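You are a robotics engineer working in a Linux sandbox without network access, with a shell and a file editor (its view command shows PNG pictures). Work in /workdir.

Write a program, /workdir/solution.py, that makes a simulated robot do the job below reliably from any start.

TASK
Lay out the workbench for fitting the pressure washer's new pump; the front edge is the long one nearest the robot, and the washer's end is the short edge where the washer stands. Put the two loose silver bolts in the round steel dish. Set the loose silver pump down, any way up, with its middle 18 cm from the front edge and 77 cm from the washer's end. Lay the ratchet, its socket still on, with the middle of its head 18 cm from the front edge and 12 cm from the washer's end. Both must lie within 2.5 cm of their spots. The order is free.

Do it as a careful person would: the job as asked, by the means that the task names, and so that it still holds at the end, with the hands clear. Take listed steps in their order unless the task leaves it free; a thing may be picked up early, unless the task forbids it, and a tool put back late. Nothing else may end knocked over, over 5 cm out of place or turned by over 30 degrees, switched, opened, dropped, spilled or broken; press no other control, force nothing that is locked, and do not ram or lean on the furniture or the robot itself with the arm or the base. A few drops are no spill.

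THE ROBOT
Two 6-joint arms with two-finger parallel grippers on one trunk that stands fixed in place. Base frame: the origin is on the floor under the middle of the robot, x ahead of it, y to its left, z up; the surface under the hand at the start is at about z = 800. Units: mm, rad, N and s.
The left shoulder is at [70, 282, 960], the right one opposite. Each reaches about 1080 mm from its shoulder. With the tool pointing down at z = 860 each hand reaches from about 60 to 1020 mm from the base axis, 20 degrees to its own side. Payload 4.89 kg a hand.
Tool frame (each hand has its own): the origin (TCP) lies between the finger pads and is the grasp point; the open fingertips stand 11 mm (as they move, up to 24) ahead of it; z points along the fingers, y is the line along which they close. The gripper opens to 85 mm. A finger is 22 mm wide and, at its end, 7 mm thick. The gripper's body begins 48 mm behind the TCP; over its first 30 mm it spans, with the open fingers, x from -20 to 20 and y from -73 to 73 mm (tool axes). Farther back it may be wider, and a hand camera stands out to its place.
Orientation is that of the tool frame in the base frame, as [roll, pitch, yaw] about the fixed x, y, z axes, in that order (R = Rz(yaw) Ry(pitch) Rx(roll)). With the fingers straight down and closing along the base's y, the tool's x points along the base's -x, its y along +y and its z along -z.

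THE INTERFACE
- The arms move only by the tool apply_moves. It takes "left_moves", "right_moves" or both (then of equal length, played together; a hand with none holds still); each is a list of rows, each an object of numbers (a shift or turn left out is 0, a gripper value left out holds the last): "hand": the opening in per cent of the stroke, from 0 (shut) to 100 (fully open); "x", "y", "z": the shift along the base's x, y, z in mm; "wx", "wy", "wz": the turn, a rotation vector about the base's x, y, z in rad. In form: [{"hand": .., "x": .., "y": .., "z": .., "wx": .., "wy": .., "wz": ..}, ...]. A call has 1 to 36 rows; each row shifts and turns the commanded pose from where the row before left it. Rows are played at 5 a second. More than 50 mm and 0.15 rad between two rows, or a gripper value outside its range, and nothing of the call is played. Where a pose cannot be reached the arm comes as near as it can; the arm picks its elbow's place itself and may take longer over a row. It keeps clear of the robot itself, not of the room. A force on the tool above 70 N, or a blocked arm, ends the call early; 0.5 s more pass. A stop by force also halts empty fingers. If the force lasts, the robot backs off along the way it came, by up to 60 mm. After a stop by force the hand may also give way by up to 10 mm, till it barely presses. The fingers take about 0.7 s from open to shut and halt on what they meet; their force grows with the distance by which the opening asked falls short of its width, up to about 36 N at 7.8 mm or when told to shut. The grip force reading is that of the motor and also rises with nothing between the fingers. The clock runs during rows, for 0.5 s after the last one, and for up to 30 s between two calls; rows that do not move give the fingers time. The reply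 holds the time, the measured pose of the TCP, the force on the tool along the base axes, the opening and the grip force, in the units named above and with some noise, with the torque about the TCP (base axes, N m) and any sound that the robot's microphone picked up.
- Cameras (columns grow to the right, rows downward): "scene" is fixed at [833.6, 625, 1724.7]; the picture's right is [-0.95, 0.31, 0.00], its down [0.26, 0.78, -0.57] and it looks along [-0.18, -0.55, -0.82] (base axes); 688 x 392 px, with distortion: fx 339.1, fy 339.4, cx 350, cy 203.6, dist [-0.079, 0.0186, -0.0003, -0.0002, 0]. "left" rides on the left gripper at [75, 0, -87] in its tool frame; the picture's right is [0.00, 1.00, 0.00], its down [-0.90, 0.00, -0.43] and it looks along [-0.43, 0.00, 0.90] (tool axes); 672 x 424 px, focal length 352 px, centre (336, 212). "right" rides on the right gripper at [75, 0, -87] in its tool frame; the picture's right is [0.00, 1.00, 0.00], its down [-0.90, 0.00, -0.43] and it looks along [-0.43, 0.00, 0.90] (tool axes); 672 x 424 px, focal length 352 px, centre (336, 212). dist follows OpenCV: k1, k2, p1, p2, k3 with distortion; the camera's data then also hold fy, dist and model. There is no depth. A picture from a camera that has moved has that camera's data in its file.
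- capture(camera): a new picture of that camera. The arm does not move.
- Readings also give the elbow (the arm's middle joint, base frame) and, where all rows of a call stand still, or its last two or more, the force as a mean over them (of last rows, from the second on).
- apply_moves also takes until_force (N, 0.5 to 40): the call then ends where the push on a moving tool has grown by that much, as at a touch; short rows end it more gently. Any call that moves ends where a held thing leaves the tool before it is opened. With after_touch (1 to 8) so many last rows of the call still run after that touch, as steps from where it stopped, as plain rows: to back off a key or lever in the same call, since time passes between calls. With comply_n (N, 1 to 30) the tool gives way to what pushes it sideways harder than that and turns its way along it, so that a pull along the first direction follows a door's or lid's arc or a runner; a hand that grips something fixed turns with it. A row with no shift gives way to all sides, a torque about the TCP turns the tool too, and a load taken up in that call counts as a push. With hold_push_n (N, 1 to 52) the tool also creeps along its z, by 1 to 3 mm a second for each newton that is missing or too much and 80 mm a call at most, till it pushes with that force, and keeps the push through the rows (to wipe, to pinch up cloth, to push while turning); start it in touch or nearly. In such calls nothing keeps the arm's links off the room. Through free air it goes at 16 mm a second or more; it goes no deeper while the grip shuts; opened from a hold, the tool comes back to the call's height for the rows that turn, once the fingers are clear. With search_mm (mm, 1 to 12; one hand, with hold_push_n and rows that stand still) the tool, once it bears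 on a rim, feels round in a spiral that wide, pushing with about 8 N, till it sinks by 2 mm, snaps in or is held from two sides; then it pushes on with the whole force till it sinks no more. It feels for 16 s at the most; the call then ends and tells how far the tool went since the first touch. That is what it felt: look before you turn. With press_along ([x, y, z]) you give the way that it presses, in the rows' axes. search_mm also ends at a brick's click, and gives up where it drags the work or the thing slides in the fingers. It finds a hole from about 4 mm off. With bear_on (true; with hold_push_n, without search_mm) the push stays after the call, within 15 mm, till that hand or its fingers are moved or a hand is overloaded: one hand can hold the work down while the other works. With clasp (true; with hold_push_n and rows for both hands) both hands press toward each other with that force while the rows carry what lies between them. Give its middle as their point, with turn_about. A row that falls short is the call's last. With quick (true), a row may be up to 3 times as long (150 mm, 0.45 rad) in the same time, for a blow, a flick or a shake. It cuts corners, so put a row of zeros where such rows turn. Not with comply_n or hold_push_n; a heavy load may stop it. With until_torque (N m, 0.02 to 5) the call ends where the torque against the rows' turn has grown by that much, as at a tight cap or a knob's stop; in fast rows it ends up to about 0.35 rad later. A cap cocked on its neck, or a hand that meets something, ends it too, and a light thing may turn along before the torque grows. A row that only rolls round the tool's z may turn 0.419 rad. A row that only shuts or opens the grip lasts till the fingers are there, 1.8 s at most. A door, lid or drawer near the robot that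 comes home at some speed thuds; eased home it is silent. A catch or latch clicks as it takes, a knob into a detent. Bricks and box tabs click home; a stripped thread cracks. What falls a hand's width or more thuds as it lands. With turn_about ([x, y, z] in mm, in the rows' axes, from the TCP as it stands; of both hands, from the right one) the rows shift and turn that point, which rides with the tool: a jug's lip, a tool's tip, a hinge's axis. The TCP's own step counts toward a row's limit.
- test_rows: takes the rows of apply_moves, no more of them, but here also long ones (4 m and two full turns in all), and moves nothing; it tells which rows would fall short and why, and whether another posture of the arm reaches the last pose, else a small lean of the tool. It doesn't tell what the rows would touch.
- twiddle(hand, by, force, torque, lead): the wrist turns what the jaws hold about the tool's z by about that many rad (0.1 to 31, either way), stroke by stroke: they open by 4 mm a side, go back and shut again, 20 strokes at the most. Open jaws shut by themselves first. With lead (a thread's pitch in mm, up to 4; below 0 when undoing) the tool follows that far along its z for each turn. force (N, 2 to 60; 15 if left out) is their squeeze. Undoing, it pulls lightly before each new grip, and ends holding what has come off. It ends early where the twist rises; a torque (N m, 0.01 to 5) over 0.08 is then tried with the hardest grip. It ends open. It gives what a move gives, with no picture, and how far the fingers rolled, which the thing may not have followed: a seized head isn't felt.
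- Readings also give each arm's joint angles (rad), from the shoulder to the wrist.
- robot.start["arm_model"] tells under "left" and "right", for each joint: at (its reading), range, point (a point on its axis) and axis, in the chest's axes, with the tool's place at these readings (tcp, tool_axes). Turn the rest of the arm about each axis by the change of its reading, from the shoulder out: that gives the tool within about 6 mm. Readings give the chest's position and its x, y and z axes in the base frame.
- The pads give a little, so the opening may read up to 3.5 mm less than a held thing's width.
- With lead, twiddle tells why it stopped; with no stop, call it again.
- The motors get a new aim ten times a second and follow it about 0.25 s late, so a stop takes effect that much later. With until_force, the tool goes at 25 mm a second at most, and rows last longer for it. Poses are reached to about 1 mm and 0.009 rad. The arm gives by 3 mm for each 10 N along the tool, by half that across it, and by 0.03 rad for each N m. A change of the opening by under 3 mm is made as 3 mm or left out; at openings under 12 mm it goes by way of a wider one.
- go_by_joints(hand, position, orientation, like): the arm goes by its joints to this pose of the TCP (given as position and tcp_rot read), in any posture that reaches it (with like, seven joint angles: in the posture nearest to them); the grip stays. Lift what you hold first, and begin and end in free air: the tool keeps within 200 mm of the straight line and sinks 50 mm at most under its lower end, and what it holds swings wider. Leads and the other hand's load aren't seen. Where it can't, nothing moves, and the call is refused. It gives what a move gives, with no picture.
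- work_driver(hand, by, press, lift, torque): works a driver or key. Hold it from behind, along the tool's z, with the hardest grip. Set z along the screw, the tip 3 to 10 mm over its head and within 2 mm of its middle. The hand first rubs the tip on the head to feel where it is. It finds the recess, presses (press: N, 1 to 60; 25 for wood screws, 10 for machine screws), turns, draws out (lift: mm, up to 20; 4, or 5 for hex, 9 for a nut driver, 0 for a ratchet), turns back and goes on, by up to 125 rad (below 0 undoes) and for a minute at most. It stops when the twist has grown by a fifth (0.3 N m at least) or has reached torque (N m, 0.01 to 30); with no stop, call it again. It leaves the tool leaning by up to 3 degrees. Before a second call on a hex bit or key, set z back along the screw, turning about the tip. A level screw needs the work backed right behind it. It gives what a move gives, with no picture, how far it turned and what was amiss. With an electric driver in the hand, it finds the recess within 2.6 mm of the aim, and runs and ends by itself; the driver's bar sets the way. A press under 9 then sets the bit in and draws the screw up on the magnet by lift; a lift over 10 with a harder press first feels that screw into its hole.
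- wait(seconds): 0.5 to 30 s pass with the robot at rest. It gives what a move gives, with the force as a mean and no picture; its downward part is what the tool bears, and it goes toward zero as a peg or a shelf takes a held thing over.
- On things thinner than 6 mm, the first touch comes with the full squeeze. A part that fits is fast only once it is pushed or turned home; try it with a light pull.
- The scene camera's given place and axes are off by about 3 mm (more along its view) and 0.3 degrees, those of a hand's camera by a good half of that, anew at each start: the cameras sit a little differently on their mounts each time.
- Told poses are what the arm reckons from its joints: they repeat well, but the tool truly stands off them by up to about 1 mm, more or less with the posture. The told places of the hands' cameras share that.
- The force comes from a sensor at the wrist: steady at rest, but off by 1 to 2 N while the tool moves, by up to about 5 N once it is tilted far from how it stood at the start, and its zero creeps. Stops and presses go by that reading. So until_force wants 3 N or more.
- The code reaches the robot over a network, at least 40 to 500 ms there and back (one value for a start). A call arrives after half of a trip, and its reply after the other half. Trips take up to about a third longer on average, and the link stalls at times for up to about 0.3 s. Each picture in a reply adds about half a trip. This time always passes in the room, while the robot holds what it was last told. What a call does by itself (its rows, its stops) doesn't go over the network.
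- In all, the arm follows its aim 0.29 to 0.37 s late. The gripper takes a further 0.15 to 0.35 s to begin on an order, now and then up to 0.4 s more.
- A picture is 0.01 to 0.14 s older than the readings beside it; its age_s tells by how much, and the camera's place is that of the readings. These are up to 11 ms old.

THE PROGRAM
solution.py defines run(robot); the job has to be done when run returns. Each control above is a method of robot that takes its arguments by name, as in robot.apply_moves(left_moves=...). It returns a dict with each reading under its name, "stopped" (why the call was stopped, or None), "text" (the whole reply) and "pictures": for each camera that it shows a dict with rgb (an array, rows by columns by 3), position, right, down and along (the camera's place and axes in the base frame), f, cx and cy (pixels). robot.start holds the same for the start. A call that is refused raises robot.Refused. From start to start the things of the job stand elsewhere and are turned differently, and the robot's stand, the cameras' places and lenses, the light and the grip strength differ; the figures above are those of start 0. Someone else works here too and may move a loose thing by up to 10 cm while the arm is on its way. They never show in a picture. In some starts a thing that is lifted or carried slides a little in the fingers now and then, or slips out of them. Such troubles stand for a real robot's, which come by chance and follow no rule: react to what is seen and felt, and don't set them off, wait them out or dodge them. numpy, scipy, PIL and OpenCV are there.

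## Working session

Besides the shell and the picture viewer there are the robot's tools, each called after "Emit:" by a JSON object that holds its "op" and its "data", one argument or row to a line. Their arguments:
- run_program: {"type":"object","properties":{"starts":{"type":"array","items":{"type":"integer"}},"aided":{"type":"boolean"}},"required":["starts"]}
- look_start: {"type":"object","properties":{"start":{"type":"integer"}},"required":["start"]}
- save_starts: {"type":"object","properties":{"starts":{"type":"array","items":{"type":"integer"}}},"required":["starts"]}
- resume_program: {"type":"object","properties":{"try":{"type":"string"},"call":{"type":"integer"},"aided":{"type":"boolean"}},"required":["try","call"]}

Start 0 reads:
time_s: 0.0
left_position: [532.2, 320.3, 1119.4]
left_tcp_rot: [-3.142, 0.0, -3.142]
left_wrist_force: [0.0, 0.0, 0.0]
left_wrist_torque: [0.0, 0.0, 0.0]
left_grip_width: 85.1
left_finger_force: 0.1
left_joint angles: [-0.073, -0.065, 0.0, 1.693, 1.628, 1.571, -0.073]
left_elbow: [33.0, 411.3, 1384.0]
right_position: [525.0, -195.6, 1119.5]
right_tcp_rot: [3.14, 0.002, -3.141]
right_wrist_force: [0.0, 0.0, 0.0]
right_wrist_torque: [0.0, 0.0, 0.0]
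right_grip_width: 85.1
right_finger_force: 0.0
right_joint angles: [0.187, 0.016, 0.0, 1.614, 1.632, 1.569, 0.187]
right_elbow: [65.1, -412.1, 1385.1]
chest position: [0.1, 0.1, 960.1]
chest axes: [[1.0, -0.0002, 0.0], [0.0002, 1.0, 0.0], [0.0, 0.0, 1.0]]
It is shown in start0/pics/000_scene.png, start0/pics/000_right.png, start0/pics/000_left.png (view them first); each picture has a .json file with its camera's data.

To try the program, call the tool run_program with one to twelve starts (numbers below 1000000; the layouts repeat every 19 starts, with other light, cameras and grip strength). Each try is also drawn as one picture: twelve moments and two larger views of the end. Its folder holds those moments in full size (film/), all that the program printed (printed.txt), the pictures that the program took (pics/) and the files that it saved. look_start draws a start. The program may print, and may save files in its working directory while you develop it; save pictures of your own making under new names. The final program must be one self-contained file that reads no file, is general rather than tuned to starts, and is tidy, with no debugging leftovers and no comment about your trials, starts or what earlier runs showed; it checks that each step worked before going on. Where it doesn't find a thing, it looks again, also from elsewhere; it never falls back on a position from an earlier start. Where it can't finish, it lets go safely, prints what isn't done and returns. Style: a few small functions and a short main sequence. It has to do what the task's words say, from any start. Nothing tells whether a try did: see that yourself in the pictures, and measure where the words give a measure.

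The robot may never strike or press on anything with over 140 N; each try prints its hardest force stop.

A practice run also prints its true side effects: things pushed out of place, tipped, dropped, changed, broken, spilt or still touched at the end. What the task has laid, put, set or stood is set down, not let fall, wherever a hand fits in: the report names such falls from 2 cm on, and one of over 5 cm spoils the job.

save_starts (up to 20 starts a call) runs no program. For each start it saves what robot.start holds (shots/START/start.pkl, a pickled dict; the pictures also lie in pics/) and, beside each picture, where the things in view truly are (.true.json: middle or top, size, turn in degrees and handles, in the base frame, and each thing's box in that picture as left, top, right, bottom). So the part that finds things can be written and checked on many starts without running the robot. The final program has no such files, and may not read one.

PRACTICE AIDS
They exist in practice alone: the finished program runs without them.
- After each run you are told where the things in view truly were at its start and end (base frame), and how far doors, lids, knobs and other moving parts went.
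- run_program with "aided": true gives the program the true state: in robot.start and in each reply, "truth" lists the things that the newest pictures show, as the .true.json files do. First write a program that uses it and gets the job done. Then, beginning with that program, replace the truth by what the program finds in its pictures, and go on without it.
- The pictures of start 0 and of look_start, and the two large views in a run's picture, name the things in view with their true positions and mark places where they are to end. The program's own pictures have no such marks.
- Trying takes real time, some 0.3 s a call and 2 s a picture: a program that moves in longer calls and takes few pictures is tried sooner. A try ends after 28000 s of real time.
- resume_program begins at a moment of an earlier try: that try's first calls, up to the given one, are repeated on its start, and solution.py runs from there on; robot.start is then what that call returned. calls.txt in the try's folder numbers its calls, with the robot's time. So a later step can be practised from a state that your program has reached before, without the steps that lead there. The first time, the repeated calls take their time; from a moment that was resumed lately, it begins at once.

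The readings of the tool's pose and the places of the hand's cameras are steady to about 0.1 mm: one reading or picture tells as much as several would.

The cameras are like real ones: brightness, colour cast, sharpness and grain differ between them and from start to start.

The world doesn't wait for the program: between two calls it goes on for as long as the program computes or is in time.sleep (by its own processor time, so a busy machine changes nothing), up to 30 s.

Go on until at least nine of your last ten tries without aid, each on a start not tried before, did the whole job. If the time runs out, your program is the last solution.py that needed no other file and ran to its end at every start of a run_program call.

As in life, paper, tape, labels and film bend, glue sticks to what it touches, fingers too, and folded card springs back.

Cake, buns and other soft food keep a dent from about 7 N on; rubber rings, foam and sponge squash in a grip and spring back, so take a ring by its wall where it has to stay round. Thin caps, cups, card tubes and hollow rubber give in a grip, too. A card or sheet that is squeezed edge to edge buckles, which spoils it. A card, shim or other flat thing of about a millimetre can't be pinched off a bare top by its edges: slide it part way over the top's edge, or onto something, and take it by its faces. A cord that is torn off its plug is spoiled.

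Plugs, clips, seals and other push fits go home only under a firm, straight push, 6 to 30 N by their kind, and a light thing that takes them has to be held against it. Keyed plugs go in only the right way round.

```bash
cd /workdir; ls -laR . | head -50; cat start0/pics/*.json; nproc; python3 -c "import cv2, scipy, numpy; print(cv2.__version__, scipy.__version__, numpy.__version__)"; pip list 2>/dev/null
```

```text
.:
total 16
drwxr-xr-x  4 agent agent 4096 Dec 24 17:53 .
drwxr-xr-x 22 root  root  4096 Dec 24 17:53 ..
drwxr-xr-x  2 agent agent 4096 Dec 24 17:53 pics
drwxr-xr-x  3 agent agent 4096 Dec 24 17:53 start0

./pics:
total 8
drwxr-xr-x 2 agent agent 4096 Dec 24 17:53 .
drwxr-xr-x 4 agent agent 4096 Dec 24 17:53 ..

./start0:
total 12
drwxr-xr-x 3 agent agent 4096 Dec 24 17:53 .
drwxr-xr-x 4 agent agent 4096 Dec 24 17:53 ..
drwxr-xr-x 2 agent agent 4096 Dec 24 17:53 pics

./start0/pics:
total 1260
drwxr-xr-x 2 agent agent   4096 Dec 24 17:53 .
drwxr-xr-x 3 agent agent   4096 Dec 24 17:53 ..
-rw-r--r-- 1 agent agent    194 Jan  1  1970 000_left.json
-rw-r--r-- 1 agent agent 432537 Jan  1  1970 000_left.png
-rw-r--r-- 1 agent agent    194 Jan  1  1970 000_right.json
-rw-r--r-- 1 agent agent 395972 Jan  1  1970 000_right.png
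-rw-r--r-- 1 agent agent    274 Jan  1  1970 000_scene.json
-rw-r--r-- 1 agent agent 437891 Jan  1  1970 000_scene.png
{"position": [457.0, 320.1, 1205.7], "right": [0.0012, 1.0, 0.0002], "down": [0.9029, -0.0011, 0.4297], "along": [0.4297, -0.0004, -0.9029], "f": 351.6, "cx": 336.0, "cy": 212.0, "age_s": 0.022}{"position": [449.6, -196.1, 1207.4], "right": [0.0012, 1.0, 0.0008], "down": [0.9023, -0.0014, 0.4311], "along": [0.4311, 0.0002, -0.9023], "f": 351.6, "cx": 336.0, "cy": 212.0, "age_s": 0.046}{"position": [833.6, 625.0, 1724.7], "right": [-0.9496, 0.3135, 0.0], "down": [0.2565, 0.777, -0.5748], "along": [-0.1802, -0.5459, -0.8183], "f": 339.1, "cx": 350.0, "cy": 203.6, "fy": 339.4, "dist": [-0.079, 0.0186, -0.0003, -0.0002, 0], "model": "radial", "age_s": 0.033}2
4.12.0 1.16.1 2.3.5
```

View /workdir/start0/pics/000_scene.png

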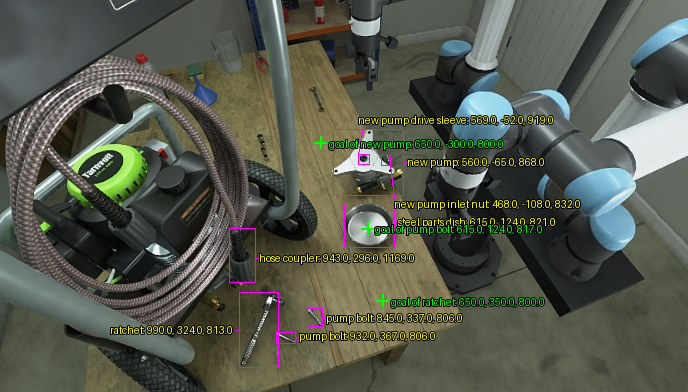

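View /workdir/start0/pics/000_right.png

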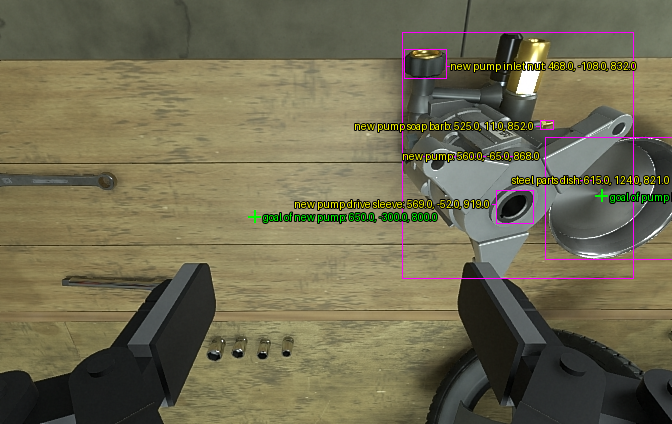

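View /workdir/start0/pics/000_left.png

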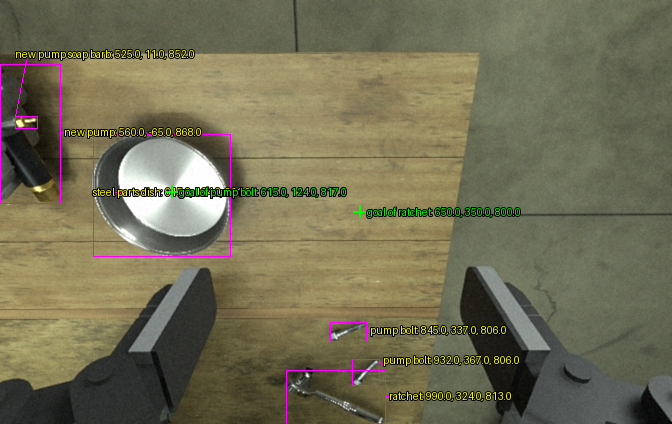

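Emit:
{"op": "save_starts", "data": {
  "starts": [0,1,2,3,4,5,6,7,8,9,10,11,12,13,14,15,16,17,18]
}}

```text
shots/0: start.pkl, pics/000_scene.true.json, pics/000_right.true.json, pics/000_left.true.json
shots/1: start.pkl, pics/000_scene.true.json, pics/000_right.true.json, pics/000_left.true.json
shots/2: start.pkl, pics/000_scene.true.json, pics/000_right.true.json, pics/000_left.true.json
shots/3: start.pkl, pics/000_scene.true.json, pics/000_right.true.json, pics/000_left.true.json
shots/4: start.pkl, pics/000_scene.true.json, pics/000_right.true.json, pics/000_left.true.json
shots/5: start.pkl, pics/000_scene.true.json, pics/000_right.true.json, pics/000_left.true.json
shots/6: start.pkl, pics/000_scene.true.json, pics/000_right.true.json, pics/000_left.true.json
shots/7: start.pkl, pics/000_scene.true.json, pics/000_right.true.json, pics/000_left.true.json
shots/8: start.pkl, pics/000_scene.true.json, pics/000_right.true.json, pics/000_left.true.json
shots/9: start.pkl, pics/000_scene.true.json, pics/000_right.true.json, pics/000_left.true.json
shots/10: start.pkl, pics/000_scene.true.json, pics/000_right.true.json, pics/000_left.true.json
shots/11: start.pkl, pics/000_scene.true.json, pics/000_right.true.json, pics/000_left.true.json
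shots/12: start.pkl, pics/000_scene.true.json, pics/000_right.true.json, pics/000_left.true.json
shots/13: start.pkl, pics/000_scene.true.json, pics/000_right.true.json, pics/000_left.true.json
shots/14: start.pkl, pics/000_scene.true.json, pics/000_right.true.json, pics/000_left.true.json
shots/15: start.pkl, pics/000_scene.true.json, pics/000_right.true.json, pics/000_left.true.json
shots/16: start.pkl, pics/000_scene.true.json, pics/000_right.true.json, pics/000_left.true.json
shots/17: start.pkl, pics/000_scene.true.json, pics/000_right.true.json, pics/000_left.true.json
shots/18: start.pkl, pics/000_scene.true.json, pics/000_right.true.json, pics/000_left.true.json
```

```bash
cd /workdir; ls -R shots/0; for f in shots/0/pics/*.true.json; do echo $f; cat $f; echo; done; python3 -c "
import pickle
s=pickle.load(open('shots/0/start.pkl','rb'))
for k,v in s.items():
    if k=='pictures':
        for c,p in v.items(): print(c,{a:(b if a!='rgb' else b.shape) for a,b in p.items()})
    else: print(k,repr(v))
"
```

```text
shots/0:
pics
start.pkl

shots/0/pics:
000_left.json
000_left.png
000_left.true.json
000_right.json
000_right.png
000_right.true.json
000_scene.json
000_scene.png
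000_scene.true.json
shots/0/pics/000_left.true.json
{"time_s": 0.0, "things": [{"name": "pump bolt", "centre": [845.0, 337.0, 806.0], "size": [17.0, 17.0, 54.0], "yaw": -138.0, "tilt": 84, "foot_top_z": [793.0, 819.0], "box": [330, 322, 366, 341]}, {"name": "steel parts dish", "centre": [615.0, 124.0, 821.0], "size": [150.0, 146.0, 42.0], "yaw": 89.0, "tilt": 0, "foot_top_z": [800.0, 842.0], "box": [93, 134, 230, 256]}, {"name": "pump bolt", "centre": [932.0, 367.0, 806.0], "size": [17.0, 17.0, 54.0], "yaw": 30.0, "tilt": 84, "foot_top_z": [793.0, 819.0], "box": [352, 359, 379, 385]}, {"name": "new pump", "centre": [560.0, -65.0, 868.0], "size": [173.0, 212.0, 153.0], "yaw": -83.0, "tilt": 17, "foot_top_z": [755.0, 981.0], "box": [0, 64, 60, 203]}, {"name": "workbench", "top": [882.0, -274.0, 800.0], "size": [1473.0, 815.0], "yaw": -90.0}, {"name": "ratchet", "centre": [990.0, 324.0, 813.0], "size": [198.0, 33.0, 29.0], "yaw": -126.0, "tilt": 90, "foot_top_z": [792.0, 834.0], "box": [286, 370, 385, 424]}, {"name": "new pump drive sleeve", "centre": [569.0, -52.0, 919.0], "moves": "turns", "axis": [0.18, 0.23, 0.96], "pivot": [570.0, -52.0, 922.0], "now": 35.0, "shut_open": [0.0, 360.0]}, {"name": "new pump inlet nut", "centre": [468.0, -108.0, 832.0], "handles": [[468.0, -108.0, 832.0]], "moves": "turns", "axis": [0.98, 0.07, -0.2], "pivot": [469.0, -108.0, 832.0], "now": 16.7, "shut_open": [0.0, 360.0]}, {"name": "new pump soap barb", "centre": [525.0, 11.0, 852.0], "moves": "slides", "axis": [-0.11, 0.97, -0.21], "now": 0.0, "shut_open": [0.0, 0.0], "box": [15, 116, 37, 128]}, {"name": "hose coupler", "centre": [943.0, 296.0, 1169.0], "size": [40.0, 39.0, 127.0], "yaw": -135.0, "tilt": 13, "foot_top_z": [1103.0, 1236.0]}]}
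shots/0/pics/000_right.true.json
{"time_s": 0.0, "things": [{"name": "pump bolt", "centre": [845.0, 337.0, 806.0], "size": [17.0, 17.0, 54.0], "yaw": -138.0, "tilt": 84, "foot_top_z": [793.0, 819.0]}, {"name": "steel parts dish", "centre": [615.0, 124.0, 821.0], "size": [150.0, 146.0, 42.0], "yaw": 89.0, "tilt": 0, "foot_top_z": [800.0, 842.0], "box": [545, 137, 672, 259]}, {"name": "pump bolt", "centre": [932.0, 367.0, 806.0], "size": [17.0, 17.0, 54.0], "yaw": 30.0, "tilt": 84, "foot_top_z": [793.0, 819.0]}, {"name": "new pump", "centre": [560.0, -65.0, 868.0], "size": [173.0, 212.0, 153.0], "yaw": -83.0, "tilt": 17, "foot_top_z": [755.0, 981.0], "box": [402, 32, 633, 278]}, {"name": "workbench", "top": [882.0, -274.0, 800.0], "size": [1473.0, 815.0], "yaw": -90.0}, {"name": "ratchet", "centre": [990.0, 324.0, 813.0], "size": [198.0, 33.0, 29.0], "yaw": -126.0, "tilt": 90, "foot_top_z": [792.0, 834.0]}, {"name": "new pump drive sleeve", "centre": [569.0, -52.0, 919.0], "moves": "turns", "axis": [0.18, 0.23, 0.96], "pivot": [570.0, -52.0, 922.0], "now": 35.0, "shut_open": [0.0, 360.0], "box": [496, 190, 533, 223]}, {"name": "new pump inlet nut", "centre": [468.0, -108.0, 832.0], "handles": [[468.0, -108.0, 832.0]], "moves": "turns", "axis": [0.98, 0.07, -0.2], "pivot": [469.0, -108.0, 832.0], "now": 16.7, "shut_open": [0.0, 360.0], "box": [404, 49, 446, 78]}, {"name": "new pump soap barb", "centre": [525.0, 11.0, 852.0], "moves": "slides", "axis": [-0.11, 0.97, -0.21], "now": 0.0, "shut_open": [0.0, 0.0], "box": [540, 120, 553, 129]}, {"name": "hose coupler", "centre": [943.0, 296.0, 1169.0], "size": [40.0, 39.0, 127.0], "yaw": -135.0, "tilt": 13, "foot_top_z": [1103.0, 1236.0]}]}
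shots/0/pics/000_scene.true.json
{"time_s": 0.0, "things": [{"name": "pump bolt", "centre": [845.0, 337.0, 806.0], "size": [17.0, 17.0, 54.0], "yaw": -138.0, "tilt": 84, "foot_top_z": [793.0, 819.0], "box": [307, 308, 322, 326]}, {"name": "steel parts dish", "centre": [615.0, 124.0, 821.0], "size": [150.0, 146.0, 42.0], "yaw": 89.0, "tilt": 0, "foot_top_z": [800.0, 842.0], "box": [344, 203, 394, 247]}, {"name": "pump bolt", "centre": [932.0, 367.0, 806.0], "size": [17.0, 17.0, 54.0], "yaw": 30.0, "tilt": 84, "foot_top_z": [793.0, 819.0], "box": [276, 332, 295, 343]}, {"name": "new pump", "centre": [560.0, -65.0, 868.0], "size": [173.0, 212.0, 153.0], "yaw": -83.0, "tilt": 17, "foot_top_z": [755.0, 981.0], "box": [333, 129, 403, 195]}, {"name": "workbench", "top": [882.0, -274.0, 800.0], "size": [1473.0, 815.0], "yaw": -90.0}, {"name": "ratchet", "centre": [990.0, 324.0, 813.0], "size": [198.0, 33.0, 29.0], "yaw": -126.0, "tilt": 90, "foot_top_z": [792.0, 834.0], "box": [239, 292, 278, 367]}, {"name": "new pump drive sleeve", "centre": [569.0, -52.0, 919.0], "moves": "turns", "axis": [0.18, 0.23, 0.96], "pivot": [570.0, -52.0, 922.0], "now": 35.0, "shut_open": [0.0, 360.0], "box": [358, 154, 369, 164]}, {"name": "new pump inlet nut", "centre": [468.0, -108.0, 832.0], "handles": [[468.0, -108.0, 832.0]], "moves": "turns", "axis": [0.98, 0.07, -0.2], "pivot": [469.0, -108.0, 832.0], "now": 16.7, "shut_open": [0.0, 360.0], "box": [381, 155, 390, 165]}, {"name": "new pump soap barb", "centre": [525.0, 11.0, 852.0], "moves": "slides", "axis": [-0.11, 0.97, -0.21], "now": 0.0, "shut_open": [0.0, 0.0]}, {"name": "hose coupler", "centre": [943.0, 296.0, 1169.0], "size": [40.0, 39.0, 127.0], "yaw": -135.0, "tilt": 13, "foot_top_z": [1103.0, 1236.0], "box": [229, 228, 255, 282]}]}
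stopped None
text 'time_s: 0.0\nleft_position: [532.2, 320.3, 1119.4]\nleft_tcp_rot: [-3.142, 0.0, -3.142]\nleft_wrist_force: [0.0, 0.0, 0.0]\nleft_wrist_torque: [0.0, 0.0, 0.0]\nleft_grip_width: 85.1\nleft_finger_force: 0.1\nleft_joint angles: [-0.073, -0.065, 0.0, 1.693, 1.628, 1.571, -0.073]\nleft_elbow: [33.0, 411.3, 1384.0]\nright_position: [525.0, -195.6, 1119.5]\nright_tcp_rot: [3.14, 0.002, -3.141]\nright_wrist_force: [0.0, 0.0, 0.0]\nright_wrist_torque: [0.0, 0.0, 0.0]\nright_grip_width: 85.1\nright_finger_force: 0.0\nright_joint angles: [0.187, 0.016, 0.0, 1.614, 1.632, 1.569, 0.187]\nright_elbow: [65.1, -412.1, 1385.1]\nchest position: [0.1, 0.1, 960.1]\nchest axes: [[1.0, -0.0002, 0.0], [0.0002, 1.0, 0.0], [0.0, 0.0, 1.0]]'
time_s 0.0
left_position [532.2, 320.3, 1119.4]
left_tcp_rot [-3.142, 0.0, -3.142]
left_wrist_force [0.0, 0.0, 0.0]
left_wrist_torque [0.0, 0.0, 0.0]
left_grip_width 85.1
left_finger_force 0.1
left_joint angles [-0.073, -0.065, 0.0, 1.693, 1.628, 1.571, -0.073]
left_elbow [33.0, 411.3, 1384.0]
right_position [525.0, -195.6, 1119.5]
right_tcp_rot [3.14, 0.002, -3.141]
right_wrist_force [0.0, 0.0, 0.0]
right_wrist_torque [0.0, 0.0, 0.0]
right_grip_width 85.1
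right_finger_force 0.0
right_joint angles [0.187, 0.016, 0.0, 1.614, 1.632, 1.569, 0.187]
right_elbow [65.1, -412.1, 1385.1]
chest position [0.1, 0.1, 960.1]
chest axes [[1.0, -0.0002, 0.0], [0.0002, 1.0, 0.0], [0.0, 0.0, 1.0]]
scene {'position': array([ 833.6,  625. , 1724.7]), 'right': array([-0.9496,  0.3135,  0.    ]), 'down': array([ 0.2565,  0.777 , -0.5748]), 'along': array([-0.1802, -0.5459, -0.8183]), 'f': 339.1, 'cx': 350.0, 'cy': 203.6, 'fy': 339.4, 'dist': array([-0.079 ,  0.0186, -0.0003, -0.0002,  0.    ]), 'model': 'radial', 'age_s': 0.033, 'rgb': (392, 688, 3)}
right {'position': array([ 449.6, -196.1, 1207.4]), 'right': array([1.2e-03, 1.0e+00, 8.0e-04]), 'down': array([ 0.9023, -0.0014,  0.4311]), 'along': array([ 4.311e-01,  2.000e-04, -9.023e-01]), 'f': 351.6, 'cx': 336.0, 'cy': 212.0, 'age_s': 0.046, 'rgb': (424, 672, 3)}
left {'position': array([ 457. ,  320.1, 1205.7]), 'right': array([1.2e-03, 1.0e+00, 2.0e-04]), 'down': array([ 0.9029, -0.0011,  0.4297]), 'along': array([ 4.297e-01, -4.000e-04, -9.029e-01]), 'f': 351.6, 'cx': 336.0, 'cy': 212.0, 'age_s': 0.022, 'rgb': (424, 672, 3)}
arm_model {'left': {'at': [-0.07313, -0.06528, 0.0, 1.69367, 1.62822, 1.57132, -0.07365], 'range': [[-2.96706, 2.96706], [-1.65806, 1.95477], [0.0, 0.0], [0.03491, 2.86234], [-1.15192, 4.76475], [-2.96706, 2.96706], [-3.05433, 3.05433]], 'point': [[60.0, 420.0, 0.0], [70.1, 282.4, 0.0], [70.1, 282.4, 0.0], [32.9, 411.0, 424.1], [423.2, 439.6, 401.5], [432.5, 312.9, 401.5], [532.2, 320.3, 301.5]], 'axis': [[0.0, 0.0, -1.0], [-0.0731, 0.9973, 0.0], [0.0, 0.0, 0.0], [-0.0731, 0.9973, 0.0], [0.0731, -0.9973, 0.0], [0.9973, 0.0731, -0.0003], [0.0003, -0.0005, 1.0]], 'slides': [False, False, False, False, False, False, False], 'tcp': [532.1, 320.3, 159.4], 'tool_axes': [[-1.0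, 0.0005, 0.0003], [0.0005, 1.0, 0.0005], [-0.0003, 0.0005, -1.0]]}, 'right': {'at': [0.18623, 0.01641, 0.0, 1.61443, 1.63223, 1.56957, 0.18675], 'range': [[-2.96706, 2.96706], [-1.65806, 1.95477], [0.0, 0.0], [0.03491, 2.86234], [-1.15192, 4.76475], [-2.96706, 2.96706], [-3.05433, 3.05433]], 'point': [[60.0, -420.0, 0.0], [34.5, -284.4, 0.0], [34.5, -284.4, 0.0], [65.6, -411.8, 424.9], [450.1, -339.4, 401.4], [426.6, -214.6, 401.4], [525.0, -195.9, 301.5]], 'axis': [[0.0, 0.0, 1.0], [-0.1851, 0.9827, 0.0], [0.0, 0.0, 0.0], [-0.1851, 0.9827, 0.0], [0.1851, -0.9827, 0.0], [-0.9827, -0.1851, -0.0014], [0.0011, 0.0014, -1.0]], 'slides': [False, False, False, False, False, False, False], 'tcp': [525.1, -195.7, 159.5], 'tool_axes': [[-1.0, 0.0006, -0.0011], [0.0006, 1.0, 0.0014], [0.0011, 0.0014, -1.0]]}}
```

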